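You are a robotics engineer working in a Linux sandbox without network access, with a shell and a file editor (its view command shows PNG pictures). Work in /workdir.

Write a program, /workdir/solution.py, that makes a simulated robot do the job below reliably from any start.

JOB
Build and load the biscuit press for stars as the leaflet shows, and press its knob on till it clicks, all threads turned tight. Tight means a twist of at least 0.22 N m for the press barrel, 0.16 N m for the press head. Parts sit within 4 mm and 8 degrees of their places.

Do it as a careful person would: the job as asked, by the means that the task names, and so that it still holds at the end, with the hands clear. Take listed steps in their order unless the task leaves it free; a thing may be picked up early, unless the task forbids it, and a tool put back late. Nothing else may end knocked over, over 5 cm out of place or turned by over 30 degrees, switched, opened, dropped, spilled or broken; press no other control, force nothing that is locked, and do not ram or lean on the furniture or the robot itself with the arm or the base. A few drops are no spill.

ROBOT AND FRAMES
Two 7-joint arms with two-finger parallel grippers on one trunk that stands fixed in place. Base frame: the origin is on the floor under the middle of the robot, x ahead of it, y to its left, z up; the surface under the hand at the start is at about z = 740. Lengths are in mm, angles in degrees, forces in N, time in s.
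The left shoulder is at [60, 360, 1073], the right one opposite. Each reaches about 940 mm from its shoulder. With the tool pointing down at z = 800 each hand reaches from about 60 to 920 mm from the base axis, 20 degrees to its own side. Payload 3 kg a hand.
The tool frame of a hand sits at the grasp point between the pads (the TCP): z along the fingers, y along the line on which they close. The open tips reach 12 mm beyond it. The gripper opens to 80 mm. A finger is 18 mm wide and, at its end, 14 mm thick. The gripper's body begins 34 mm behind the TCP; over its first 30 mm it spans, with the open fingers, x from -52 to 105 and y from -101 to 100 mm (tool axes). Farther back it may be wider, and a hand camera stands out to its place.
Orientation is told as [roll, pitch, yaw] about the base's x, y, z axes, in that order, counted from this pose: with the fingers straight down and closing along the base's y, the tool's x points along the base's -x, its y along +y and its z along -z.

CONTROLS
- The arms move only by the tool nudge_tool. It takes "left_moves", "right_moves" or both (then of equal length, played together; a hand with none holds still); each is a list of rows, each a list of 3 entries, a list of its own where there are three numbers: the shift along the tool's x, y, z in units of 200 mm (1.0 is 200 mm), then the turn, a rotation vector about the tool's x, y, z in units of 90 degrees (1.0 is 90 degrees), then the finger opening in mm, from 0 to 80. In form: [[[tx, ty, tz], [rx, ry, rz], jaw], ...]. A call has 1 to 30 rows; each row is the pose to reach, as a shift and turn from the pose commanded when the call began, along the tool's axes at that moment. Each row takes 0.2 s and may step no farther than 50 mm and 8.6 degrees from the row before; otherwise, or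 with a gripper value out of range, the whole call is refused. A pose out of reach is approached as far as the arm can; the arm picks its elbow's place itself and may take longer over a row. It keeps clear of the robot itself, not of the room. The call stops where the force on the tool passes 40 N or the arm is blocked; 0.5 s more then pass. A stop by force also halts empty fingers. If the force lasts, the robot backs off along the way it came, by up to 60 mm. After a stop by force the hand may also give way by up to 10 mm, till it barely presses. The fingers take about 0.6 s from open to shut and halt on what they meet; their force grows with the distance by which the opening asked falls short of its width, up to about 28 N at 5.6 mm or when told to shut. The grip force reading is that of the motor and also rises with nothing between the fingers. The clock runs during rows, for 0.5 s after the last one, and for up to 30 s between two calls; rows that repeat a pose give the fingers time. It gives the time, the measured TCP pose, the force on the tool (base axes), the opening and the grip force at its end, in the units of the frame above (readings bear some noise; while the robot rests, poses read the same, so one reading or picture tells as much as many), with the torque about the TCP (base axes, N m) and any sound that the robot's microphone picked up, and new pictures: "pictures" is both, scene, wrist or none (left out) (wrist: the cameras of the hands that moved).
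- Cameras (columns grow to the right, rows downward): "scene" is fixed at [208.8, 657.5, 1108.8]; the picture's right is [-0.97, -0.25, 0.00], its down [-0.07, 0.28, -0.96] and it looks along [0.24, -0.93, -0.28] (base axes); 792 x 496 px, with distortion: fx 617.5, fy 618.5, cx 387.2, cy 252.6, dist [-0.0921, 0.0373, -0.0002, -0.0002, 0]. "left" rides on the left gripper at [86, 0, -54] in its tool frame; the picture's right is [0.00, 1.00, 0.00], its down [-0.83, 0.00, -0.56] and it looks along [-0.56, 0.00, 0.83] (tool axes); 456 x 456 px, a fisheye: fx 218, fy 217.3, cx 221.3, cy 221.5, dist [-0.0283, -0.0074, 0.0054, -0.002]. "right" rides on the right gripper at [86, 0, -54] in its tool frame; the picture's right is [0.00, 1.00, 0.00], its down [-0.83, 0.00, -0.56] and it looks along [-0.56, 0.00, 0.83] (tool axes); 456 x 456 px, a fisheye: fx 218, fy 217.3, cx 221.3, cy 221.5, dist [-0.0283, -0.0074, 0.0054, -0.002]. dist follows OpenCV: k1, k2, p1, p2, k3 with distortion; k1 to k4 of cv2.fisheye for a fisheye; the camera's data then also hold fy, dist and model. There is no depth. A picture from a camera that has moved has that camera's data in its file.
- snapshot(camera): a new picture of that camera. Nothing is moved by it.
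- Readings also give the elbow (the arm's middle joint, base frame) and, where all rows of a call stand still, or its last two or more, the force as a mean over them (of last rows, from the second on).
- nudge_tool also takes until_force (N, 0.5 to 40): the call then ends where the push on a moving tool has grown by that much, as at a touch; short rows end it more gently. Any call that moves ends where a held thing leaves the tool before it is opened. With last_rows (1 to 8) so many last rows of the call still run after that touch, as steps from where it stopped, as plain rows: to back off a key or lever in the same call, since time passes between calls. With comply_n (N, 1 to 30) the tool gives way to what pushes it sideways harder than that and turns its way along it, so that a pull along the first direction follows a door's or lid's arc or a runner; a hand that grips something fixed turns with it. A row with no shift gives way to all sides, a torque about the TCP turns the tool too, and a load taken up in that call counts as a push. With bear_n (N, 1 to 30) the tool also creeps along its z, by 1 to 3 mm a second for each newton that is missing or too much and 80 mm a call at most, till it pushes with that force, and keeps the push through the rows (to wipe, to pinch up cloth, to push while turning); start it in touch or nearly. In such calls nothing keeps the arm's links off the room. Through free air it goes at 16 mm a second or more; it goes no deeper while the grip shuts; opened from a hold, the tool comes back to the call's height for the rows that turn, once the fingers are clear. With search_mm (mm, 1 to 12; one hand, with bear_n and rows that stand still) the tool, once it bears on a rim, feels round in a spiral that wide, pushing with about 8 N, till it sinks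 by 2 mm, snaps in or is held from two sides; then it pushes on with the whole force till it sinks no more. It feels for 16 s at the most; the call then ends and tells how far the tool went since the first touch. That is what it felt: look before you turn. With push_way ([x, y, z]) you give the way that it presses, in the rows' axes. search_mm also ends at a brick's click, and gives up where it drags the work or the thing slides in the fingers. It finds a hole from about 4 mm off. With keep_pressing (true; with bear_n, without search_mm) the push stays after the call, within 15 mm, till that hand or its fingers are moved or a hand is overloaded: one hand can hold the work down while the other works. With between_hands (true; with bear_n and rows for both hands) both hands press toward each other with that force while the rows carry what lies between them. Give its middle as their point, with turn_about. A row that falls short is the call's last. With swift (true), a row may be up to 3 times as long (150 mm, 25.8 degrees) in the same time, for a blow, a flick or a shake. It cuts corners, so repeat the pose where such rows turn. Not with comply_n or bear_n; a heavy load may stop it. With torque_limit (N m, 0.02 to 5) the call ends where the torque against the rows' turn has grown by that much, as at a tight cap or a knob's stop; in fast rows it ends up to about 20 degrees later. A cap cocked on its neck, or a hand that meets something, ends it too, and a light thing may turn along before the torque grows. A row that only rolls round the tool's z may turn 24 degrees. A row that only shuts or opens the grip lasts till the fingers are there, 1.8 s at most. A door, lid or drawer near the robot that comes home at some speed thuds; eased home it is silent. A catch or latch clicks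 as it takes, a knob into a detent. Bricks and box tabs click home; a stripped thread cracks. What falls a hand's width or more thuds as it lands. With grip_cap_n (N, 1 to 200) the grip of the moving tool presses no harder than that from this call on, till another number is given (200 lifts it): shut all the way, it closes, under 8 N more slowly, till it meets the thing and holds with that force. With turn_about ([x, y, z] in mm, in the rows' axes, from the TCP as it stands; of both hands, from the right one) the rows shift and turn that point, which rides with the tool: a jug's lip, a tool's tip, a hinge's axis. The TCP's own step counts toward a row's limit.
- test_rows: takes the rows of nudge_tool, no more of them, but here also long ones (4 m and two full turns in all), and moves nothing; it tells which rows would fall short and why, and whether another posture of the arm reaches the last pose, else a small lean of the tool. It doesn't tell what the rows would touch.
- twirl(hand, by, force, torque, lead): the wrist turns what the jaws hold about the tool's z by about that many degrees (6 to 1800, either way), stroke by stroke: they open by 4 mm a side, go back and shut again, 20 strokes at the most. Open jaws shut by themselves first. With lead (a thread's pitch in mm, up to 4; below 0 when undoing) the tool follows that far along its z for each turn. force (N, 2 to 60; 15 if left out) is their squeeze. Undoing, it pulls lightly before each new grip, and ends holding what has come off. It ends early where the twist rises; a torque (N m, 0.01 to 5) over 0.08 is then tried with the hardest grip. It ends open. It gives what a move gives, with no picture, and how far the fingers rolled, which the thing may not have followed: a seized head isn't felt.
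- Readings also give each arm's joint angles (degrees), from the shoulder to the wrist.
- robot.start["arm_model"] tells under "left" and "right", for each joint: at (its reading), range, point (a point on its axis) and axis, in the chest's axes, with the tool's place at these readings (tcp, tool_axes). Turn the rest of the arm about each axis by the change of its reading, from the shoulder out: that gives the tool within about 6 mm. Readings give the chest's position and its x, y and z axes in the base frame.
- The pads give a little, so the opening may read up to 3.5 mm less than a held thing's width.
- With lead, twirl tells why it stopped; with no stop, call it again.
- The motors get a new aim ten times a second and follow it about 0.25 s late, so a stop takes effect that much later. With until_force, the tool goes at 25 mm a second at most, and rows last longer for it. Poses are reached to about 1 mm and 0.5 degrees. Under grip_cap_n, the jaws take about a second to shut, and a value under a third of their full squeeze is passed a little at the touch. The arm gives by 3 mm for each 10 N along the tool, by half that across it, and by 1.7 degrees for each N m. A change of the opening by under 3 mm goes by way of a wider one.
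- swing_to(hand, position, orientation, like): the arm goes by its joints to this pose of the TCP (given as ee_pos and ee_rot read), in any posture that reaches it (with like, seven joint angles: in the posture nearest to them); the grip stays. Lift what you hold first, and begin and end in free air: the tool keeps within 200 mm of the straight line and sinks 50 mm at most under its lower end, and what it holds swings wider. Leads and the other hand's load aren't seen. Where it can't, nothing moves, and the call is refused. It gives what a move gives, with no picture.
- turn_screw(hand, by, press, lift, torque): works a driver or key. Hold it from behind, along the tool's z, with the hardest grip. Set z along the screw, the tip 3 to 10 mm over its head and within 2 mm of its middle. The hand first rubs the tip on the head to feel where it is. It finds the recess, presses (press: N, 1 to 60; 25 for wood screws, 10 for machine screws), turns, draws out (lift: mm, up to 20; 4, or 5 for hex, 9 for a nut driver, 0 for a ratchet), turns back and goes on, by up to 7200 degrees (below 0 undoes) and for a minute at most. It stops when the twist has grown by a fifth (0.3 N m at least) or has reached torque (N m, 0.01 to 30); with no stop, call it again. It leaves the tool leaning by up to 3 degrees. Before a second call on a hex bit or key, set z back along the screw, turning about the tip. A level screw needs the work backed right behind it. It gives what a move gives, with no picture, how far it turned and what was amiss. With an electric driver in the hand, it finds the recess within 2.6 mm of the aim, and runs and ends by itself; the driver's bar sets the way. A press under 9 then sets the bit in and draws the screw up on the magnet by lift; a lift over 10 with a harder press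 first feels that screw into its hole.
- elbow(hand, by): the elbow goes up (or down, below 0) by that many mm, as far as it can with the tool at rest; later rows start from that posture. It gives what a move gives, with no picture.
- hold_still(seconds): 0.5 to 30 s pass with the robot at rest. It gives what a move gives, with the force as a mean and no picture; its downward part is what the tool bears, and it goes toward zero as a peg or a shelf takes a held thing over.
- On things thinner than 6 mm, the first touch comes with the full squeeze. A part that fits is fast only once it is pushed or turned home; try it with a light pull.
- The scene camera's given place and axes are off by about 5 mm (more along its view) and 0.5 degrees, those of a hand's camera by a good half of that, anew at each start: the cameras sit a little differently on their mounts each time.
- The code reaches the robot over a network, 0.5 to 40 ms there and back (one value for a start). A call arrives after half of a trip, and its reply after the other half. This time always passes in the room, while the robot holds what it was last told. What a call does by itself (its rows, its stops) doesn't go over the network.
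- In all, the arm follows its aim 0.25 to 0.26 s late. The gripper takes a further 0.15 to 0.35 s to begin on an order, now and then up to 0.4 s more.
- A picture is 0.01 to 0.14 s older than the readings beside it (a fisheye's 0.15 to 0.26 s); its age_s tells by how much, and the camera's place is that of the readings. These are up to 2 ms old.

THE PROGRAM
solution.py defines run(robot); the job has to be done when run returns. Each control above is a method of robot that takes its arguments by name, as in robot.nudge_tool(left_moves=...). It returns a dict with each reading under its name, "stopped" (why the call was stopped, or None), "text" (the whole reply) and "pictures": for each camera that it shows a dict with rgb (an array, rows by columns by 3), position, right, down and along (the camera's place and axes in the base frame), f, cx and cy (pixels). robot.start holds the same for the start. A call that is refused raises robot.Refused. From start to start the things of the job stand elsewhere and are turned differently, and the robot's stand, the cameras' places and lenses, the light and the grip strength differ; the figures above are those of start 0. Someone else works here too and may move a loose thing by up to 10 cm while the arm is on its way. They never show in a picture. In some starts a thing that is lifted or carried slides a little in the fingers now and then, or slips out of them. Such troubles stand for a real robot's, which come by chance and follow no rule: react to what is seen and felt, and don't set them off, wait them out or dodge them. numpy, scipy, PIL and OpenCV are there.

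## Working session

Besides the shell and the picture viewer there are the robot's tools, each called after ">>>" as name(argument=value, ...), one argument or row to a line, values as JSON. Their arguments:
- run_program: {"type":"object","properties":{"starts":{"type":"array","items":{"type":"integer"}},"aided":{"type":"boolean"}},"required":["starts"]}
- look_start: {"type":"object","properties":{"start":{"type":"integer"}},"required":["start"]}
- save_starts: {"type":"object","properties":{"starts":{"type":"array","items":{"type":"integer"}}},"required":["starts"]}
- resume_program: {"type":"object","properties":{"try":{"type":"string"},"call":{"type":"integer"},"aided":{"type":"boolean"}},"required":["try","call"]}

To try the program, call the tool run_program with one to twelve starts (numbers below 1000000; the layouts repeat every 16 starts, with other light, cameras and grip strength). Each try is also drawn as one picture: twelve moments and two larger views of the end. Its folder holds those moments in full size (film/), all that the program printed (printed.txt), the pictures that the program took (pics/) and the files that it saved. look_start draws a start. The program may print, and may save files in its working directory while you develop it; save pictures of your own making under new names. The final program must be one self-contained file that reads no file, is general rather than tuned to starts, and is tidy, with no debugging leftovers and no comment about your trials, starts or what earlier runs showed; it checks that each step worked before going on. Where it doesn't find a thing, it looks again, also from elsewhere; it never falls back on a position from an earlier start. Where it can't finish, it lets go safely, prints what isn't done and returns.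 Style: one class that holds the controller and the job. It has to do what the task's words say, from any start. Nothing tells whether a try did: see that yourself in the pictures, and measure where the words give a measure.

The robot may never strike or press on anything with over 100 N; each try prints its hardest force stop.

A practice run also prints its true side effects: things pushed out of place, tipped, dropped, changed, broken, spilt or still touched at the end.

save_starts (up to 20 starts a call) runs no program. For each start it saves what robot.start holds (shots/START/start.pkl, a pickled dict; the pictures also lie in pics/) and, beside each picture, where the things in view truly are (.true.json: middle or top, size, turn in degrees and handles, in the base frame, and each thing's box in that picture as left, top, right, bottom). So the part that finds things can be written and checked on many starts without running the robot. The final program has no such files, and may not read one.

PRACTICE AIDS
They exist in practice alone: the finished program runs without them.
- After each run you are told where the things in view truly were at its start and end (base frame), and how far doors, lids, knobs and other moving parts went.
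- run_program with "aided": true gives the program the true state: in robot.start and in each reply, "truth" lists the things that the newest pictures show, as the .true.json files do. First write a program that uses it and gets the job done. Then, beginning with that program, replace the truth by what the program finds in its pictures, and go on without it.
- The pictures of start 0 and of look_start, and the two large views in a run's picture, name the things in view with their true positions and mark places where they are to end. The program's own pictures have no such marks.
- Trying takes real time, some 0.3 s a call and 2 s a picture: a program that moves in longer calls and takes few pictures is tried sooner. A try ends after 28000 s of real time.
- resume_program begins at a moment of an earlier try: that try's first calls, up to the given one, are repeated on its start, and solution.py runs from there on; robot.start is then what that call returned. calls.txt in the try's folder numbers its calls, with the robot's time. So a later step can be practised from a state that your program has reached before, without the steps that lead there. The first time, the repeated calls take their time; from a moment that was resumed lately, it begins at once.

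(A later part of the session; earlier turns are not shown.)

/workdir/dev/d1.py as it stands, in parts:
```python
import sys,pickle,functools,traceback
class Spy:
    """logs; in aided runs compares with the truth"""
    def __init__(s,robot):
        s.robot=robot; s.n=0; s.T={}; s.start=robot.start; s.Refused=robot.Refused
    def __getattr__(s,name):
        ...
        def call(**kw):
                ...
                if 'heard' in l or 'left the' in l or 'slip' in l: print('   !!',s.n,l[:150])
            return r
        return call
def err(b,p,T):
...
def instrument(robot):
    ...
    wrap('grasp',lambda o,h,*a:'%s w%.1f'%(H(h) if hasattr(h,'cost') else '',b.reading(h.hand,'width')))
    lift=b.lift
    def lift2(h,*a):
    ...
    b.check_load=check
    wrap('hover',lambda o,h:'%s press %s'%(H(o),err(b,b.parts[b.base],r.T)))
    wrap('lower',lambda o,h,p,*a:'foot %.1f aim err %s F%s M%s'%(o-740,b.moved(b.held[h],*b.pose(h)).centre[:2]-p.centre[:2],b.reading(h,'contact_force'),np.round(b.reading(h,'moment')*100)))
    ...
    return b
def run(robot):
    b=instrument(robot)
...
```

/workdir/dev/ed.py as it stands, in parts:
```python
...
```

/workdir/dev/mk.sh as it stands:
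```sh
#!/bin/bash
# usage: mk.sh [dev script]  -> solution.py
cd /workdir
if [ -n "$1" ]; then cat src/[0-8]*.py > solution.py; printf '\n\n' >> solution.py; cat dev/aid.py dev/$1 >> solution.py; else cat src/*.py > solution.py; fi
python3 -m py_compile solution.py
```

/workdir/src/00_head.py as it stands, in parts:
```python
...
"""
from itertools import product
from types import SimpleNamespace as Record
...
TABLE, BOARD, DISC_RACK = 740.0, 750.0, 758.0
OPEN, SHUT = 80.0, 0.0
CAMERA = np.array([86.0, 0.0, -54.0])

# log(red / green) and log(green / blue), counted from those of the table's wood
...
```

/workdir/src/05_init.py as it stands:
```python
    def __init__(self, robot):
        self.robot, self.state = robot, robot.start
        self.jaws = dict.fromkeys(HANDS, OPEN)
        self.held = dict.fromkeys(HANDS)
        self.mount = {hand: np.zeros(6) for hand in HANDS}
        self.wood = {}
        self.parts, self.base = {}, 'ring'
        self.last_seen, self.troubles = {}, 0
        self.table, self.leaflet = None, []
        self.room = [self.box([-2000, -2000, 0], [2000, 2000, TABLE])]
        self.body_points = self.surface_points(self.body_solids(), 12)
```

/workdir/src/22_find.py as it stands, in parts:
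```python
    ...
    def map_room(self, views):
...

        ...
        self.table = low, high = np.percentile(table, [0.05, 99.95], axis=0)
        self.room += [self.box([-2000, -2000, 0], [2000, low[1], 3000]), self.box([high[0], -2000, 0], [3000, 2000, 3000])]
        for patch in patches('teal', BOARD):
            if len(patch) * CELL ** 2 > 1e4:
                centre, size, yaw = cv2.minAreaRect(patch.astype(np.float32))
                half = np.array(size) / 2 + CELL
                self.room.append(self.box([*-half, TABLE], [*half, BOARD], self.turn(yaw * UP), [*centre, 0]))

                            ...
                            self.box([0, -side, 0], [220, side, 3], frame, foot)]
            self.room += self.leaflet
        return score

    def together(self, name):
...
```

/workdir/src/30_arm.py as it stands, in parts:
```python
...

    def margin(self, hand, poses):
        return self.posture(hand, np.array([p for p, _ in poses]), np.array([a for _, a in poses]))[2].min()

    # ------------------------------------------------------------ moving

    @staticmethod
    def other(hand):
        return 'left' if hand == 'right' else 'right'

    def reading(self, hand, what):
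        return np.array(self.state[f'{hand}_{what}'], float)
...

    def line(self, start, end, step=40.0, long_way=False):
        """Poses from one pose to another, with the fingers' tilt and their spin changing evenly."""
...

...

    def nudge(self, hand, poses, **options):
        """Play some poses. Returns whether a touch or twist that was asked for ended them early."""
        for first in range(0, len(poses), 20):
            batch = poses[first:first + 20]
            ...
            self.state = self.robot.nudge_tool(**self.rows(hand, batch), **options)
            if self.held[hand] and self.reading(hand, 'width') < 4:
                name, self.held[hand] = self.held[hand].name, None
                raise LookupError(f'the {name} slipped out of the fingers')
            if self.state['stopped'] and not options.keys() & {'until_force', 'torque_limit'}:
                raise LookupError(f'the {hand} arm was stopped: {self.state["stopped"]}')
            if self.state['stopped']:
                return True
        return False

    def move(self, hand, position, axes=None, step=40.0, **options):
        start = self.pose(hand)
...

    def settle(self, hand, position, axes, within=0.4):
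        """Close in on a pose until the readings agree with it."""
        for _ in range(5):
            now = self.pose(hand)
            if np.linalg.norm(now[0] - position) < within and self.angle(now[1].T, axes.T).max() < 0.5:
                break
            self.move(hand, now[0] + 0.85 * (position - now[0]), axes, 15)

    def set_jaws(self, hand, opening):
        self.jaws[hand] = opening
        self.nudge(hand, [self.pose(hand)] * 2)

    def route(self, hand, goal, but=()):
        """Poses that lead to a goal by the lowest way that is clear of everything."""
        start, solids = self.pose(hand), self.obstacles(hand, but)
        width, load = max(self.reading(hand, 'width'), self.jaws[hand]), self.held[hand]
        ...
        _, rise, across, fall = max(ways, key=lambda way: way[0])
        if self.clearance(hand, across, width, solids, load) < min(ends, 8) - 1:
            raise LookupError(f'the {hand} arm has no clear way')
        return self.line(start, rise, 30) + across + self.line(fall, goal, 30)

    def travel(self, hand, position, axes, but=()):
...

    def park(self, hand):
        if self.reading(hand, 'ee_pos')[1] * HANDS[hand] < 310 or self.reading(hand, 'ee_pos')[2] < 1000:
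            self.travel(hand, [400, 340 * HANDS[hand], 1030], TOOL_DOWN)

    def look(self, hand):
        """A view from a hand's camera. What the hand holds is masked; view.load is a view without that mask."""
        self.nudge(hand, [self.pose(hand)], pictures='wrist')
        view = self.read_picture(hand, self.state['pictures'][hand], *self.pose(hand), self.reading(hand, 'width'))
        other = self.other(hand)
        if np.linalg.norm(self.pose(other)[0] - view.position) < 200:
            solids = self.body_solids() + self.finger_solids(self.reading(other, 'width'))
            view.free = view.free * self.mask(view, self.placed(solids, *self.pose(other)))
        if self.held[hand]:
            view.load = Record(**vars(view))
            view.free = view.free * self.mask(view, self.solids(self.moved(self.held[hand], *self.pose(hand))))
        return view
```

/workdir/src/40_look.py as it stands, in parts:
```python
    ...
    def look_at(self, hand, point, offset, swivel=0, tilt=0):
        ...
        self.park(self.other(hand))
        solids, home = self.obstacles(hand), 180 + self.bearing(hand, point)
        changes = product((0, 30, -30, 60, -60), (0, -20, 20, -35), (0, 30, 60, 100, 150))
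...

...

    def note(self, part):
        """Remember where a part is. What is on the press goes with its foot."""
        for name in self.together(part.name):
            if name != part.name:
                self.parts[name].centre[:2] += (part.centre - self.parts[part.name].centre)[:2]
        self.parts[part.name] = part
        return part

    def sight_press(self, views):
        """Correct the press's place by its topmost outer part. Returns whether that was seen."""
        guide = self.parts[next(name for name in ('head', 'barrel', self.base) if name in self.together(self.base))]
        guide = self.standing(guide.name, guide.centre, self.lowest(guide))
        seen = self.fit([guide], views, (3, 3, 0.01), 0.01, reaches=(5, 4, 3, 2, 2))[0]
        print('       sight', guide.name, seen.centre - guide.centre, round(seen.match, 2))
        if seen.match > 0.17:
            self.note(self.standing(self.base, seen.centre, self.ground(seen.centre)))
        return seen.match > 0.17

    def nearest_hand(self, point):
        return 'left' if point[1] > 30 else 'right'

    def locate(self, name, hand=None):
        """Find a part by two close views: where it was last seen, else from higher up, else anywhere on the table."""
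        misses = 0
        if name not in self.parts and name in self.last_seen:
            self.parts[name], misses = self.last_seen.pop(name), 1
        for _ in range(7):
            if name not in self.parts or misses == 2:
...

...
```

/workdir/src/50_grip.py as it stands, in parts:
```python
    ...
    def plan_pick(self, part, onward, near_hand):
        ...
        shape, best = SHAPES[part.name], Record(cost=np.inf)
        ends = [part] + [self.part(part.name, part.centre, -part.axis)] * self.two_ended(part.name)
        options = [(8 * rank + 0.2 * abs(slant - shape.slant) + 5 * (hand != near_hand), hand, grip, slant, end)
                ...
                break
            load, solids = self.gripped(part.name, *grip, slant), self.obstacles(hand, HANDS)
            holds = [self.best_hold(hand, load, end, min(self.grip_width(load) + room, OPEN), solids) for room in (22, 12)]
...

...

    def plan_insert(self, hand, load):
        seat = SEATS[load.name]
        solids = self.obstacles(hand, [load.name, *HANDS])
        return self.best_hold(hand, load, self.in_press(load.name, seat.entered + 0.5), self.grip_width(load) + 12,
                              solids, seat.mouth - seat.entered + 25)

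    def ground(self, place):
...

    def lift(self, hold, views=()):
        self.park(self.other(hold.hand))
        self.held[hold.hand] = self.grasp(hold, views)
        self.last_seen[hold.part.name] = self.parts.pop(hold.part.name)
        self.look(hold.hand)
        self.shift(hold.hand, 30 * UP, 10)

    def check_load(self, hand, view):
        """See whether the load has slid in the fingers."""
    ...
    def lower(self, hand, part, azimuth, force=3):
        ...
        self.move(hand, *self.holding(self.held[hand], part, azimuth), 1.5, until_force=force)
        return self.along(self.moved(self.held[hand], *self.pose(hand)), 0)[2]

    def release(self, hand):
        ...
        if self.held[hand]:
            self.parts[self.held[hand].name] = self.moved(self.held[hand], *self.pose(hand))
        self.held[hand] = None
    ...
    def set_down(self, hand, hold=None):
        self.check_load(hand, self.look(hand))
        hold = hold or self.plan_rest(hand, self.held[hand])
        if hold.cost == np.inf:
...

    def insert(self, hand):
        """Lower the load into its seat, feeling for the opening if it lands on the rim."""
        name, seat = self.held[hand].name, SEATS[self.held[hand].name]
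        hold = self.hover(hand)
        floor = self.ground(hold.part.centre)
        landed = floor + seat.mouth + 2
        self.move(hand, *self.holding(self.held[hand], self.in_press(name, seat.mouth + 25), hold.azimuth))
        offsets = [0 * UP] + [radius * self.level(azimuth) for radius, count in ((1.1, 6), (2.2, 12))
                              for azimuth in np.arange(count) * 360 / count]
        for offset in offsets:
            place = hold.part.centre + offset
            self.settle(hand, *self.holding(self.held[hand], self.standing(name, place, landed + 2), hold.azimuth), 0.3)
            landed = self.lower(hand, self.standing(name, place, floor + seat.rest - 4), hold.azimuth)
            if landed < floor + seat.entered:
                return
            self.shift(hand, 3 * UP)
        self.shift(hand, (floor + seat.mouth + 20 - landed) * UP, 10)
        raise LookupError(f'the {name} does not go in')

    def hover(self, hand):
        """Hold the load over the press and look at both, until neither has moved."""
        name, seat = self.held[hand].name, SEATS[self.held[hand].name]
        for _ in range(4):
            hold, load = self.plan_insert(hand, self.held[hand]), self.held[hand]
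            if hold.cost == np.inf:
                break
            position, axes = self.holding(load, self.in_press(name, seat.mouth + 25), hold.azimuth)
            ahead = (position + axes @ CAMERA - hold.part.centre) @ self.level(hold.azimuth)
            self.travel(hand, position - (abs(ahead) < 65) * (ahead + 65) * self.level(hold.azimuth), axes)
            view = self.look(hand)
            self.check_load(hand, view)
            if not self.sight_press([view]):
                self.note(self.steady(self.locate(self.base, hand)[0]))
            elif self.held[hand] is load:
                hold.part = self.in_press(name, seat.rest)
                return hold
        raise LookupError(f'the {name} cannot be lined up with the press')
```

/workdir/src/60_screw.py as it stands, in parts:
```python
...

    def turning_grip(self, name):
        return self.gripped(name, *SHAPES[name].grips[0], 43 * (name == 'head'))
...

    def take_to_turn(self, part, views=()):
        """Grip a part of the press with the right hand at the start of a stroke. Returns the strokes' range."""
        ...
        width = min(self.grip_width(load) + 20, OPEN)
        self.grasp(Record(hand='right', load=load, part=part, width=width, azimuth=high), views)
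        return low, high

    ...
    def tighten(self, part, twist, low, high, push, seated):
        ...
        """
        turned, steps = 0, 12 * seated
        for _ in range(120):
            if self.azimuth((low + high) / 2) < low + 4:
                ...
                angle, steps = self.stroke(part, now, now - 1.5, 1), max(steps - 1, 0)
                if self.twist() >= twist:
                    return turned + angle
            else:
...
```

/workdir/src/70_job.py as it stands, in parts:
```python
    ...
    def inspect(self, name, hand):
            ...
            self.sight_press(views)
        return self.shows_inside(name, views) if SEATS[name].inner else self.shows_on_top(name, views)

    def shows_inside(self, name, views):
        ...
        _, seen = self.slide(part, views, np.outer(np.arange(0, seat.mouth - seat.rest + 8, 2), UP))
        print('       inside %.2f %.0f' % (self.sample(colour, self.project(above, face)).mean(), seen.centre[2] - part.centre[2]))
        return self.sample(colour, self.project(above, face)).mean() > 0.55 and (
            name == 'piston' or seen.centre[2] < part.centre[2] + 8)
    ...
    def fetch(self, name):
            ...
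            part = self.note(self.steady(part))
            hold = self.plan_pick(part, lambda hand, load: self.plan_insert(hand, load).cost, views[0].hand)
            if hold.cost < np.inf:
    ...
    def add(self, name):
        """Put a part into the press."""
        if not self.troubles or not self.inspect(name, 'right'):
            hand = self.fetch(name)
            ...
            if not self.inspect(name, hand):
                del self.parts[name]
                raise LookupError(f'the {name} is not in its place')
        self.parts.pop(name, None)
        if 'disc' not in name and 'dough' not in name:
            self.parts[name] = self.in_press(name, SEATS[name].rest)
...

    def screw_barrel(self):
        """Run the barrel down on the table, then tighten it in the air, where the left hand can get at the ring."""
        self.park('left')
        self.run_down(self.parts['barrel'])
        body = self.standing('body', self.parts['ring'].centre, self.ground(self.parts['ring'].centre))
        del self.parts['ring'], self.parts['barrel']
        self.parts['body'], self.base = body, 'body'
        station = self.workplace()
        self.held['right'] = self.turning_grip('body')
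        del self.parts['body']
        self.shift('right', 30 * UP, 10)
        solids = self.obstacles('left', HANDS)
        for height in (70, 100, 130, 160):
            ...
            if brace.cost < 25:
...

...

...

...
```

```bash
cd /workdir && cat > /tmp/e.py <<'EOF'
import sys; sys.path.insert(0,'dev')
from ed import *
sub('00_head.py',"OPEN, SHUT = 80.0, 0.0\nCAMERA = np.array([86.0, 0.0, -54.0])\n","OPEN, SHUT = 80.0, 0.0\nPARKED = {'left': np.array([400.0, 520.0, 1060.0]), 'right': np.array([350.0, -370.0, 1060.0])}\n")
open('src/05_init.py','w').write('''    def __init__(self, robot):
        self.robot, self.state = robot, robot.start
        self.jaws = dict.fromkeys(HANDS, OPEN)
        self.held = dict.fromkeys(HANDS)  # each hand's load, in tool axes
        self.mount = {hand: np.zeros(6) for hand in HANDS}
        self.awkward = {hand: [] for hand in HANDS}  # poses that an arm failed to get to
        self.wood, self.last_view = {}, {}
        self.parts, self.lost = {}, {}
        self.base, self.troubles = 'ring', 0
        self.table, self.boards, self.leaflet = None, [], []
        self.room = [self.box([-2000, -2000, 0], [2000, 2000, TABLE])]
        self.body_points = self.surface_points(self.body_solids(), 12)

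''')
sub('22_find.py',"""        for patch in patches('teal', BOARD):
""","""        self.boards = []
        for patch in patches('teal', BOARD):
""")
sub('22_find.py',"self.room.append(self.box([*-half, TABLE]","self.boards.append(self.box([*-half, TABLE]")
sub('22_find.py',"""        self.room += [self.box([-2000, -2000, 0], [2000, low[1], 3000]), self.box([high[0], -2000, 0], [3000, 2000, 3000])]
""","""        walls = [self.box([-2000, -2000, 0], [2000, low[1], 3000]), self.box([high[0], -2000, 0], [3000, 2000, 3000])]
""")
sub('22_find.py',"""            self.room += self.leaflet
        return score
""","""        self.room[1:] = walls + self.boards + self.leaflet
""")
method('30_arm.py','obstacles','''
    def obstacles(self, hand, parked=False):
        """The room, the parts, and the other arm as it is now or as it will be when parked."""
        other, parts = self.other(hand), list(self.parts.values())
        if self.held[other] and not parked:
            parts.append(self.load(other))
        pose, width = ((PARKED[other], TOOL_DOWN), OPEN) if parked else (self.pose(other), self.reading(other, 'width'))
        return self.room + [solid for part in parts for solid in self.solids(part)] + self.arm_solids(other, *pose, width)
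''')
method('30_arm.py','margin','''
    def margin(self, hand, poses):
        if any(self.apart(pose, failed) < 100 for pose in poses for failed in self.awkward[hand]):
            return 0
        return self.posture(hand, np.array([p for p, _ in poses]), np.array([a for _, a in poses]))[2].min()

    def apart(self, one, other):
        """The distance between two poses, a degree counting as 4 mm."""
        return np.linalg.norm(one[0] - other[0]) + 4 * self.angle(one[1].T, other[1].T).max()
''')
sub('30_arm.py',"""    def line(self, start""",'''    def load(self, hand):
        """Where a hand's load is now."""
        return self.moved(self.held[hand], *self.pose(hand))

    def line(self, start''')
sub('30_arm.py',"""            if self.held[hand] and self.reading(hand, 'width') < 4:
                name, self.held[hand] = self.held[hand].name, None
                raise LookupError(f'the {name} slipped out of the fingers')
""","""            if self.held[hand] and (self.reading(hand, 'width') < 4 or 'left the tool' in str(self.state['stopped'])):
                name = self.held[hand].name
                self.lost[name], self.held[hand] = self.load(hand), None
                raise LookupError(f'the {name} slipped out of the fingers')
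""")
method('30_arm.py','settle','''
    def settle(self, hand, position, axes, within=0.4):
        """Close in on a pose until the readings agree with it."""
        for _ in range(5):
            now = self.pose(hand)
            if np.linalg.norm(now[0] - position) < within and self.angle(now[1].T, axes.T).max() < 0.5:
                return
            self.move(hand, now[0] + 0.85 * (position - now[0]), axes, 15)
        self.check_arrival(hand, (position, axes), 9)

    def check_arrival(self, hand, goal, within):
        if self.apart(self.pose(hand), goal) > within:
            self.awkward[hand].append(goal)
            raise LookupError(f'the {hand} arm fell short')
''')
sub('30_arm.py',"def route(self, hand, goal, but=()):","def route(self, hand, goal):")
sub('30_arm.py',"self.pose(hand), self.obstacles(hand, but)","self.pose(hand), self.obstacles(hand)")
sub('30_arm.py',"""        if self.clearance(hand, across, width, solids, load) < min(ends, 8) - 1:
            raise LookupError(f'the {hand} arm has no clear way')
        return self.line(start, rise, 30) + across + self.line(fall, goal, 30)
""","""        poses = self.line(start, rise, 30) + across + self.line(fall, goal, 30)
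        if self.clearance(hand, poses, width, solids, load) < min(ends - 2, 2):
            self.awkward[hand].append(goal)
            raise LookupError(f'the {hand} arm has no clear way')
        return poses
""")
method('30_arm.py','travel','''
    def travel(self, hand, position, axes):
        """Go to a pose through free air, and keep the elbow up on the way."""
        goal = np.array(position, float), axes
        for _ in range(2):
            poses = self.route(hand, goal)
            for first in range(0, len(poses), 12):
                batch = poses[first:first + 12]
                blocked = self.nudge(hand, self.line(self.pose(hand), batch[0]) + batch[1:], may_stop='blocked')
                self.raise_elbow(hand)
                if blocked:
                    break
            if self.apart(self.pose(hand), goal) < 25:
                break
        self.check_arrival(hand, goal, 25)
''')
sub('30_arm.py','''    def nudge(self, hand, poses, **options):
        """Play some poses. Returns whether a touch or twist that was asked for ended them early."""
''','''    def nudge(self, hand, poses, may_stop=None, **options):
        """Play some poses. Returns whether they were ended early for a reason that was allowed for."""
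''')
sub('30_arm.py',"""            if self.state['stopped'] and not options.keys() & {'until_force', 'torque_limit'}:
                raise LookupError(f'the {hand} arm was stopped: {self.state["stopped"]}')
            if self.state['stopped']:
                return True
""","""            if self.state['stopped']:
                if options.keys() & {'until_force', 'torque_limit'} or may_stop and may_stop in self.state['stopped']:
                    return True
                raise LookupError(f'the {hand} arm was {self.state["stopped"]}')
""")
method('30_arm.py','park','''
    def park(self, hand):
        if self.apart(self.pose(hand), (PARKED[hand], TOOL_DOWN)) > 30:
            self.travel(hand, PARKED[hand], TOOL_DOWN)
''')
method('30_arm.py','look','''
    def look(self, hand):
        """A view from a hand's camera. What the hand holds is masked; view.load is a view without that mask."""
        self.nudge(hand, [self.pose(hand)], pictures='wrist')
        view = self.read_picture(hand, self.state['pictures'][hand], *self.pose(hand), self.reading(hand, 'width'))
        other = self.other(hand)
        if np.linalg.norm(self.pose(other)[0] - view.position) < 200:
            solids = self.body_solids() + self.finger_solids(self.reading(other, 'width'))
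            view.free = view.free * self.mask(view, self.placed(solids, *self.pose(other)))
        if self.held[hand]:
            view.load = Record(**vars(view))
            view.free = view.free * self.mask(view, self.solids(self.load(hand)))
        self.last_view[hand] = view
        return view
''')
# ---- looking
method('40_look.py','note','''
    def note(self, part):
        """Remember where a part is. What is on the press goes with its foot."""
        for name in self.together(part.name):
            if name != part.name:
                self.parts[name].centre[:2] += (part.centre - self.parts[part.name].centre)[:2]
        if part.name == 'barrel':
            part.axis = part.axis * np.copysign(1, part.axis @ self.barrel_way(part))
        self.parts[part.name] = part
        self.lost.pop(part.name, None)
        return part

    def barrel_way(self, barrel):
        """Roughly where the barrel's top points. Its ends look alike, but only the top takes the head.

        It lies as it lay before, or with its foot towards the place from which it has toppled.
        """
        board = min(self.boards, key=lambda board: self.distance([board], barrel.centre), default=[barrel.centre])
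        before = self.lost.get('barrel') or self.parts.get('barrel') or self.part('barrel', board[0])
        return before.axis + (barrel.centre - before.centre) * [1, 1, 0] / 150

    def guide(self):
        """The press's topmost outer part."""
        part = self.parts[next(name for name in ('head', 'barrel', self.base) if name in self.together(self.base))]
        return self.standing(part.name, part.centre, self.lowest(part))
''')
method('40_look.py','sight_press','''
    def sight_press(self, views):
        """Correct the press's place by some views. Returns whether they show it."""
        seen = self.fit([self.guide()], views, (3, 3, 0.01), 0.01, reaches=(5, 4, 3, 2, 2))[0]
        print('       sight', seen.name, seen.centre - self.guide().centre, round(seen.match, 2))  # dev
        if seen.match > 0.17:
            self.note(self.standing(self.base, seen.centre, self.ground(seen.centre)))
        return seen.match > 0.17
''')
sub('40_look.py',"""        misses = 0
        if name not in self.parts and name in self.last_seen:
            self.parts[name], misses = self.last_seen.pop(name), 1
""","""        misses = int(name in self.lost)
        if misses:
            self.parts[name] = self.standing(name, self.lost[name].centre, TABLE)
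""")
# ---- grips
sub('50_grip.py',"[self.part(part.name, part.centre, -part.axis)] * self.two_ended(part.name)","[self.part(part.name, part.centre, -part.axis)] * ('dough' in part.name)")
sub('50_grip.py',"self.obstacles(hand, HANDS)","self.obstacles(hand, True)")
method('50_grip.py','plan_insert','''
    def plan_insert(self, hand, load):
        seat = SEATS[load.name]
        return self.best_hold(hand, load, self.in_press(load.name, seat.entered + 0.5), self.grip_width(load) + 12,
                              self.obstacles(hand, load.name, True), seat.mouth - seat.entered + 25)
''')
sub('50_grip.py',"self.obstacles(hand, [load.name, *HANDS])","self.obstacles(hand, load.name, True)")
sub('50_grip.py',"self.obstacles(hand, True)","self.obstacles(hand, parked=True)")
sub('30_arm.py','''    def obstacles(self, hand, parked=False):
        """The room, the parts, and the other arm as it is now or as it will be when parked."""
        other, parts = self.other(hand), list(self.parts.values())
''','''    def obstacles(self, hand, but=None, parked=False):
        """The room, the parts but one, and the other arm as it is now or as it will be when parked."""
        other, parts = self.other(hand), [part for part in self.parts.values() if part.name != but]
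''')
method('50_grip.py','lift','''
    def lift(self, hold, views=()):
        self.park(self.other(hold.hand))
        self.held[hold.hand] = self.grasp(hold, views)
        del self.parts[hold.part.name]
        self.shift(hold.hand, 30 * UP, 10)
''')
method('50_grip.py','check_load','''
    def check_load(self, hand):
        """Take a view and follow the load if it has slid between the pads."""
        view, load, fits = self.look(hand), self.held[hand], []
        for x, z in product(np.arange(-7.5, 8, 2.5), repeat=2):
            guess = self.moved(self.part(load.name, load.centre + [x, 0, z], load.axis), view.position, view.axes)
            seen = self.fit([guess], [view.load], (0.6, 0.4, 0.6), 0.5, view.axes, (4, 3, 2))[0]
            slid = self.relative(seen, view.position, view.axes)
            fits.append((seen.match - 0.03 * np.linalg.norm(slid.centre - load.centre), slid))
        score, slid = max(fits, key=lambda fit: fit[0])
        print('       slid', slid.centre - load.centre, round(score, 2))  # dev
        if score > 0.15:
            self.held[hand] = self.part(load.name, slid.centre, load.axis)
        return view
''')
sub('50_grip.py',"return self.along(self.moved(self.held[hand], *self.pose(hand)), 0)[2]","return self.along(self.load(hand), 0)[2]")
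sub('50_grip.py',"self.parts[self.held[hand].name] = self.moved(self.held[hand], *self.pose(hand))","self.parts[self.held[hand].name] = self.steady(self.load(hand))")
sub('50_grip.py',"self.check_load(hand, self.look(hand))\n        hold = hold or","hold = hold or")
sub('50_grip.py',"self.check_load(hand, self.look(hand))","self.check_load(hand)")
method('50_grip.py','insert','''
    def insert(self, hand):
        """Lower the load into its seat. If it lands on the rim, look again and feel for the opening in a ring."""
        name, seat = self.held[hand].name, SEATS[self.held[hand].name]
        rings = [[radius * self.level(azimuth) for azimuth in range(0, 360, step)]
                 for radius, step in ((0, 360), (1.1, 60), (2.2, 30))]
        for offsets in (rings[0], rings[0] + rings[1], rings[2]):
            hold = self.hover(hand)
            floor = self.ground(hold.part.centre)
            landed = floor + seat.mouth + 2
            self.travel(hand, *self.holding(self.held[hand], self.in_press(name, seat.mouth + 15), hold.azimuth))
            for place in hold.part.centre + offsets:
                self.settle(hand, *self.holding(self.held[hand], self.standing(name, place, landed + 2), hold.azimuth), 0.3)
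                landed = self.lower(hand, self.standing(name, place, floor + seat.rest - 4), hold.azimuth)
                if landed < floor + seat.entered:
                    return
                self.shift(hand, 3 * UP)
            self.shift(hand, (floor + seat.mouth + 20 - landed) * UP, 10)
        raise LookupError(f'the {name} does not go in')
''')
method('50_grip.py','hover','''
    def hover(self, hand):
        """Hold the load beside the press's mouth and see where both are. Returns the hold for putting it in."""
        name, seat = self.held[hand].name, SEATS[self.held[hand].name]
        for _ in range(3):
            hold = self.plan_insert(hand, self.held[hand])
            if hold.cost == np.inf:
                break
            self.travel(hand, *self.vantage(hand, *self.holding(hold.load, self.in_press(name, seat.mouth + 25), hold.azimuth)))
            if self.sight_press([self.check_load(hand)]):
                hold.part = self.in_press(name, seat.rest)
                return hold
            self.note(self.steady(self.locate(self.base, hand)[0]))
        raise LookupError(f'the {name} cannot be lined up with the press')

    def vantage(self, hand, position, axes):
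        """The nearest pose to a given one from which the camera sees the press past the load."""
        view, load, guide, ranked = self.last_view[hand], self.held[hand], self.guide(), []
        free = self.free_pixels(view, self.reading(hand, 'width'))
        free = free * self.mask(view, self.solids(self.moved(load, view.position, view.axes)))
        for radius, azimuth, rise in product((40, 70, 100, 140), range(0, 360, 30), (0, 40)):
            place = position + radius * self.level(azimuth) + rise * UP
            points = self.outline(guide, place + axes @ view.axes.T @ (view.eye - view.position), 4)[0]
            pixels = self.project(view, view.position + (points - place) @ axes @ view.axes.T)
            aside = np.abs(pixels.mean(0) - np.array(free.shape) / 2)
            ranked.append((radius + rise + 600 * (1 - self.sample(free, pixels).mean()) + aside @ [0.6, 0.2], place))
        solids = self.obstacles(hand)
        for _, place in sorted(ranked, key=lambda entry: entry[0]):
            if self.margin(hand, [(place, axes)]) > 10 and self.clearance(hand, [(place, axes)], 60, solids, load) > 12:
                return place, axes
        return position, axes
''')
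# ---- screwing
sub('60_screw.py',"""        turned, steps = 0, 12 * seated
""","""        turned, steps, firm = 0, 12 * seated, 0
""")
sub('60_screw.py',"""                if self.twist() >= twist:
""","""                firm += self.twist() >= 0.8 * twist
                if self.twist() >= twist or firm == 5:
""")
method('70_job.py','inspect','''
    def find_press(self, hand):
        """Two views of the press. It is sought anew if it has been moved, and stood up if it has fallen."""
        for _ in range(3):
            if self.base in self.parts:
                top = max((self.parts[name] for name in self.together(self.base)), key=lambda part: part.centre[2])
                views = self.close_views(hand, top)
                if self.sight_press(views):
                    return views
            base, views = self.locate(self.base, hand)
            if self.note(self.steady(base)).axis[2] < 0.9:
                self.rearrange(base, views)
        raise LookupError('the press does not stand as it should')

    def inspect(self, name, hand):
        """Look at the press. Returns whether a part sits in it."""
        views = self.find_press(hand)
        if SEATS[name].inner:
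            return self.shows_inside(name, views)
        return self.height_on_top(name, views) < SEATS[name].rest + 3
''')
sub('70_job.py',"seen.centre[2] - part.centre[2]))\n","seen.centre[2] - part.centre[2]))  # dev\n")
method('70_job.py','shows_on_top','''
    def height_on_top(self, name, views):
        """How high a part's foot is over the press's; infinite unless it is seen to sit there, straight."""
        seat = SEATS[name]
        fits = [self.fit([self.in_press(name, height)], views, 4, 6, reaches=(4, 3, 2, 2))[0]
                for height in (seat.rest, seat.home)]
        seen = max(fits, key=lambda part: part.match)
        *aside, height = seen.centre - self.in_press(name, 0).centre
        print('       on top', np.round(aside, 1), round(height - seat.home, 1), round(self.angle(seen.axis, UP)), round(seen.match, 2))  # dev
        straight = seen.match > 0.2 and np.hypot(*aside) < 4 and self.angle(seen.axis, UP) < 8
        return height if straight and height > seat.home - 3 else np.inf
''')
sub('70_job.py',"""                del self.parts[name]
                raise LookupError(f'the {name} is not in its place')
        self.parts.pop(name, None)
""","""                self.lost[name] = self.parts.pop(name)
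                raise LookupError(f'the {name} is not in its place')
        self.parts.pop(name, None)
""")
method('70_job.py','screw_barrel','''
    def screw_barrel(self):
        """Run the barrel down on the table, then tighten it in the air, where the left hand can get at the ring."""
        if self.troubles:
            self.find_press('right')
        self.park('left')
        if self.base == 'ring':
            self.run_down(self.parts['barrel'])
            place = self.parts.pop('ring').centre
            self.parts['body'], self.base = self.standing('body', place, self.ground(place)), 'body'
            del self.parts['barrel']
        else:
            self.take_to_turn(self.parts['body'])
        station = self.workplace()
        self.held['right'] = self.turning_grip('body')
        del self.parts['body']
        self.shift('right', 30 * UP, 10)
        brace, (low, high) = self.plan_in_air(station.centre)
        self.travel('right', *self.holding(self.held['right'], brace.part, high))
        self.check_load('right')
        self.settle('right', *self.holding(self.held['right'], brace.part, high))
        self.grasp(brace)
        self.tighten(brace.part, TWISTS['barrel'], low, high, 0, True)
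        self.release('left')
        self.park('left')
        self.set_down('right', Record(cost=0, part=station, azimuth=self.azimuth(high)))
        self.note(station)
''')
sub('60_screw.py',"""    def turning_grip(self""",'''    def plan_in_air(self, place):
        """How the left hand holds the ring, as low over a place as it can, and the right hand's range there."""
        solids = self.obstacles('left', parked=True)
        for height in (70, 100, 130, 160):
            brace = self.plan_brace(self.standing('body', place, TABLE + height), 12, solids)
            if brace.cost < 25:
                arm = self.arm_solids('left', *self.holding(brace.load, brace.part, brace.azimuth), OPEN)
                low, high = self.sweep(self.held['right'], brace.part, self.obstacles('right', parked=True) + arm)
                if high - low >= 30:
                    return brace, (low, high)
        raise LookupError('the hands cannot both get at the press')

    def turning_grip(self''')
method('70_job.py','screw_head','''
    def screw_head(self):
        """Hold the barrel with the left hand and turn the head tight with the right."""
        if self.troubles:
            self.parts['head'] = self.in_press('head', min(self.height_on_top('head', self.find_press('right')), SEATS['head'].rest))
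        self.park('right')
        brace = self.plan_brace(self.parts['body'], 82, self.obstacles('left'))
        if brace.cost == np.inf:
            raise RuntimeError('the left hand cannot get at the press')
        gripped = self.moved(self.grasp(brace), *self.pose('left'))
        self.note(self.standing('body', gripped.centre, self.ground(gripped.centre)))
        low, high = self.take_to_turn(self.parts['head'])
        self.bear(4)
        self.tighten(self.parts['head'], TWISTS['head'], low, high, 4, False)
        self.release('right')
        self.release('left')
        if self.height_on_top('head', self.find_press('right')) > SEATS['head'].home + 2.5:
            raise LookupError('the head is not right down')
        self.parts['head'] = self.in_press('head', SEATS['head'].home)
''')
sub('70_job.py',"""        for self.troubles in range(6):
""","""        self.awkward = {hand: [] for hand in HANDS}
        for self.troubles in range(6):
""")
s=open('dev/d1.py').read()
a=s.index("    lift=b.lift"); e=s.index("    wrap('hover'")
s=s[:a]+"""    wrap('check_load',lambda o,h:inhand(h))
"""+s[e:]
s=s.replace("""            return r
""","""            if name=='nudge_tool':
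                for h in HANDS:
                    if h+'_moves' in kw and s.prev:
                        p,R=BiscuitPress.pose(Record(reading=lambda hh,w:np.array(s.prev[hh+'_'+w],float)),h); row=kw[h+'_moves'][-1]
                        q,Q=BiscuitPress.pose(Record(reading=lambda hh,w:np.array(r[hh+'_'+w],float)),h)
                        e=np.linalg.norm(p+R@np.array(row[0])*200-q); a=np.degrees(Rotation.from_matrix(Q.T@R@BiscuitPress.turn(np.array(row[1])*90)).magnitude())
                        if (e>8 or a>4 or r['stopped']) and not kw.keys()&{'until_force','torque_limit'}: print('   !!',s.n,'short',h,'%.0f %.0f'%(e,a),q,r[h+'_ee_rot'],r[h+'_joint angles'],str(r['stopped'])[:120])
            if 'heard' in r['text'] and not s.keys: s.keys=1; print([k for k in r if not k.startswith(('left','right'))])
            s.prev=r
            if r['time']>CAP: raise RuntimeError('dev time cap')
            return r
""").replace("s.Refused=robot.Refused","s.Refused=robot.Refused; s.prev=None; s.keys=0")
s=s.replace("class Spy:","CAP=1500\nclass Spy:")
a=s.index("def run(robot):")
s=s[:a]+'''def guarded(b,job):
    out=sys.stdout; sys.stdout=log=open('log.txt','w'); end='DONE'
    try: job()
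    except Exception: end=' | '.join(l.strip() for l in traceback.format_exc().split('\\n') if l.startswith(('  File','Look','Runt')) and ', in g' not in l or 'Error' in l).replace('File "solution.py", ','')
    finally:
        print(end); log.close(); sys.stdout=out; pickle.dump(b.D,open('data.pkl','wb'))
        print(end[-300:]); print(''.join(l[:130].rstrip()+'\\n' for l in open('log.txt') if 'Trying' in l)[:700])
def run(robot):
    b=instrument(robot)
    guarded(b,b.work)
'''
open('dev/d1.py','w').write(s)
open('dev/mk.sh','w').write('''#!/bin/bash
# usage: mk.sh [dev scripts]  -> solution.py
cd /workdir
if [ -n "$1" ]; then cat src/[0-8]*.py > solution.py; printf '\\n\\n' >> solution.py; cat dev/aid.py >> solution.py; for f in "$@"; do cat dev/$f >> solution.py; done; else cat src/*.py | grep -v '# dev$' > solution.py; fi
python3 -m py_compile solution.py
''')
EOF
python3 /tmp/e.py && dev/mk.sh d1.py && grep -n "CAMERA\|last_seen\|HANDS)\]" src/*.py; python3 -m pyflakes solution.py 2>&1 | head
```

```text
python3.13: No module named pyflakes
```

```bash
cd /workdir && cat > /tmp/e.py <<'EOF'
import sys; sys.path.insert(0,'dev')
from ed import *
sub('70_job.py',"if not self.troubles or not self.inspect(name, 'right'):","if name not in self.lost or not self.inspect(name, 'right'):")
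sub('70_job.py',"straight = seen.match > 0.2 and","straight = seen.match > 0.25 and")
sub('70_job.py',"""        self.parts.pop(name, None)
        if 'disc'""","""        self.lost.pop(name, None)
        self.parts.pop(name, None)
        if 'disc'""")
sub('70_job.py',"""        gripped = self.moved(self.grasp(brace), *self.pose('left'))
        self.note(self.standing('body', gripped.centre, self.ground(gripped.centre)))
""","""        self.grasp(brace)
""")
sub('60_screw.py',"""        self.grasp(Record(hand='right', load=load, part=part, width=width, azimuth=high), views)
""","""        gripped = self.grasp(Record(hand='right', load=load, part=part, width=width, azimuth=high))
        part.centre[:2] = self.moved(gripped, *self.pose('right')).centre[:2]
""")
sub('60_screw.py',"def take_to_turn(self, part, views=()):","def take_to_turn(self, part):")
method('70_job.py','work','''
    def work(self):
        """Do the steps in the leaflet's order, and leave the hands empty and clear."""
        steps = [('look the table over', self.take_stock)]
        for name in SEATS:
            steps.append((f'put the {name} on', partial(self.add, name)))
            if name in TWISTS:
                steps.append((f'screw the {name} tight', self.screw_barrel if name == 'barrel' else self.screw_head))
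        while steps and self.attempt(steps[0][1]):
            steps.pop(0)
        self.attempt(self.withdraw)
        if steps:
            print('Not done:', ', '.join(words for words, _ in steps))
''')
method('70_job.py','attempt','''
    def withdraw(self):
        self.empty_hands()
        for hand in HANDS:
            self.park(hand)

    def attempt(self, step):
        """Do a step; if it goes wrong, begin it again with empty hands. Returns whether it got done."""
        self.awkward = {hand: [] for hand in HANDS}
        for self.troubles in range(6):
            try:
                if self.troubles:
                    self.empty_hands()
                step()
                return True
            except (LookupError, self.robot.Refused) as trouble:
                print(f'Trying again: {trouble}')
            except RuntimeError as trouble:
                print(f'Giving up: {trouble}')
                break
        return False
''')
sub('00_head.py',"from itertools","from functools import partial\nfrom itertools")
sub('dev/d1.py',"raise RuntimeError('dev time cap')","raise SystemError('dev time cap')")
sub('dev/d1.py',"if 'Trying' in l)","if l.startswith(('Trying','Giving','Not done')))")
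EOF
python3 /tmp/e.py; cd dev; cat > p1.py <<'EOF'
from v import *
def world(run,st):
    D=get(run,st); b=new(); S=[view(b,d) for d in D[:8]]; b.map_room(S); b.find_all(S)
    b.state={}
    for h in ('left','right'): b.state.update({h+'_ee_pos':G['PARKED'][h],h+'_ee_rot':[0,0,0],h+'_width':50}); b.last_view[h]=[v for v in S if v.hand==h][0]
    return b,S
H=lambda o:'none' if o.cost==np.inf else '%s c%.0f az%.0f slant%.0f w%.0f h%.0f'%(o.hand,o.cost,o.azimuth,np.degrees(np.arctan2(o.load.axis[0],-o.load.axis[2])),o.width,-(BP.along(BP,o.load,0)@o.load.axis))
if __name__=='__main__':
  for run,st in (('027',1),('027',2),('027',4),('027',6),('018',9),('018',7),('018',8)):
    b,S=world(run,st)
    for name in ('star disc','barrel'):
        p=b.steady(b.parts[name]); t=time.time()
        h=b.plan_pick(p,lambda hand,load:b.plan_insert(hand,load).cost,b.nearest_hand(p.centre))
        print(st,name,p.centre,p.axis,H(h),'%.1fs'%(time.time()-t),end=' ')
        if h.cost<np.inf:
            b.held[h.hand]=h.load; i=b.plan_insert(h.hand,h.load); pose=b.holding(h.load,b.in_press(name,49),i.azimuth); t=time.time()
            print('ins',H(i),'vantage',b.vantage(h.hand,*pose)[0]-pose[0],'%.1fs'%(time.time()-t),end=''); b.held[h.hand]=None
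        print()
EOF
python3 p1.py
```

```text
1 star disc [449.8 240.9 757.1] [0.1 0.  1. ] right c64 az190 slant0 w71 h15 5.3s ins right c31 az220 slant0 w61 h15 vantage [34.6 20.   0. ] 0.1s
1 barrel [ 606.4 -142.2  805. ] [0. 0. 1.] right c7 az200 slant0 w72 h99 9.1s ins right c0 az220 slant0 w62 h99 vantage [60.6 35.   0. ] 0.1s
2 star disc [584.1  56.1 753. ] [0. 0. 1.] right c71 az220 slant0 w71 h15 5.0s ins right c31 az250 slant0 w61 h15 vantage [20.  34.6  0. ] 0.1s
2 barrel [ 884.1 -426.3  767. ] [ 1.  -0.1 -0. ] none 10.2s 
4 star disc [488.7 161.5 757.6] [-0.  0.  1.] right c52 az230 slant0 w71 h15 1.9s ins right c23 az210 slant0 w61 h15 vantage [34.6 20.   0. ] 0.0s
4 barrel [436.  -86.  763.8] [-0.2  1.  -0. ] right c31 az280 slant-45 w72 h98 13.6s ins right c1 az250 slant-45 w62 h98 vantage [-20.   34.6   0. ] 0.1s
6 star disc [438.6 254.5 761. ] [0. 0. 1.] right c52 az170 slant0 w71 h15 2.1s ins right c31 az230 slant0 w61 h15 vantage [20.  34.6  0. ] 0.1s
6 barrel [452.3  -9.  800.5] [-0. -0.  1.] right c7 az220 slant0 w72 h99 7.2s ins right c0 az230 slant0 w62 h99 vantage [34.6 20.  40. ] 0.1s
9 star disc [436.1 213.2 761. ] [0. 0. 1.] right c55 az210 slant0 w71 h15 3.6s ins right c35 az250 slant0 w61 h15 vantage [20.  34.6  0. ] 0.1s
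9 barrel [540.4 -53.1 763.1] [ 0.  1. -0.] right c85 az260 slant-75 w72 h98 25.7s ins right c1 az260 slant-75 w62 h98 vantage [  70.  -121.2    0. ] 0.1s
7 star disc [454.9  54.5 757.4] [-0.   0.1  1. ] right c60 az300 slant0 w71 h15 1.9s ins right c28 az210 slant0 w61 h15 vantage [34.6 20.   0. ] 0.0s
7 barrel [ 411.6 -234.   795. ] [0. 0. 1.] right c10 az200 slant15 w72 h99 15.5s ins right c0 az200 slant15 w62 h99 vantage [70.  0.  0.] 0.1s
8 star disc [541.1 112.3 758.4] [-0.1  0.   1. ] right c65 az150 slant0 w71 h15 5.1s ins right c33 az250 slant0 w61 h15 vantage [20.  34.6  0. ] 0.1s
8 barrel [ 671.  -118.1  795. ] [0. 0. 1.] right c7 az200 slant0 w72 h99 9.0s ins right c0 az210 slant0 w62 h99 vantage [60.6 35.   0. ] 0.1s
```

```bash
cd /workdir/dev && cat > /tmp/a.py <<'EOF'
import sys; sys.path.insert(0,'/workdir/dev')
from p1 import *
import cProfile,pstats
b,S=world('027',2); p=b.parts['barrel']
t=time.time(); pr=cProfile.Profile(); pr.enable()
h=b.plan_pick(p,lambda hand,load:b.plan_rest(hand,load).cost,'right'); pr.disable()
print(H(h),time.time()-t)
if h.cost<np.inf:
    r=b.plan_rest(h.hand,h.load); print(H(r),r.part)
pstats.Stats(pr).sort_stats('cumtime').print_stats(14)
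EOF
timeout 500 python3 /tmp/a.py | cut -c1-150 | grep -v '^$'
```

```text
right c255 az0 slant105 w72 h49 16.256460428237915
right c185 az270 slant105 w62 h49 namespace(name='barrel', centre=array([600., -60., 765.]), axis=array([ 0., -1.,  0.]))
         16311994 function calls in 16.256 seconds
   Ordered by: cumulative time
   List reduced from 128 to 14 due to restriction <14>
   ncalls  tottime  percall  cumtime  percall filename:lineno(function)
        1    0.010    0.010   16.256   16.256 /tmp/bp_src.py:864(plan_pick)
      224    0.118    0.001   15.596    0.070 /tmp/bp_src.py:846(best_hold)
     4024    1.028    0.000    9.017    0.002 /tmp/bp_src.py:486(posture)
     3490    0.030    0.000    7.868    0.002 /tmp/bp_src.py:544(margin)
     8064    0.177    0.000    4.115    0.001 /tmp/bp_src.py:840(holding)
    17262    0.149    0.000    3.902    0.000 /tmp/bp_src.py:104(swing)
      358    0.182    0.001    3.449    0.010 /tmp/bp_src.py:527(gaps)
      336    0.001    0.000    2.800    0.008 /tmp/bp_src.py:541(clearance)
    25895    0.220    0.000    2.144    0.000 /tmp/bp_src.py:100(angle)
      534    0.011    0.000    1.274    0.002 /tmp/bp_src.py:509(limbs)
```

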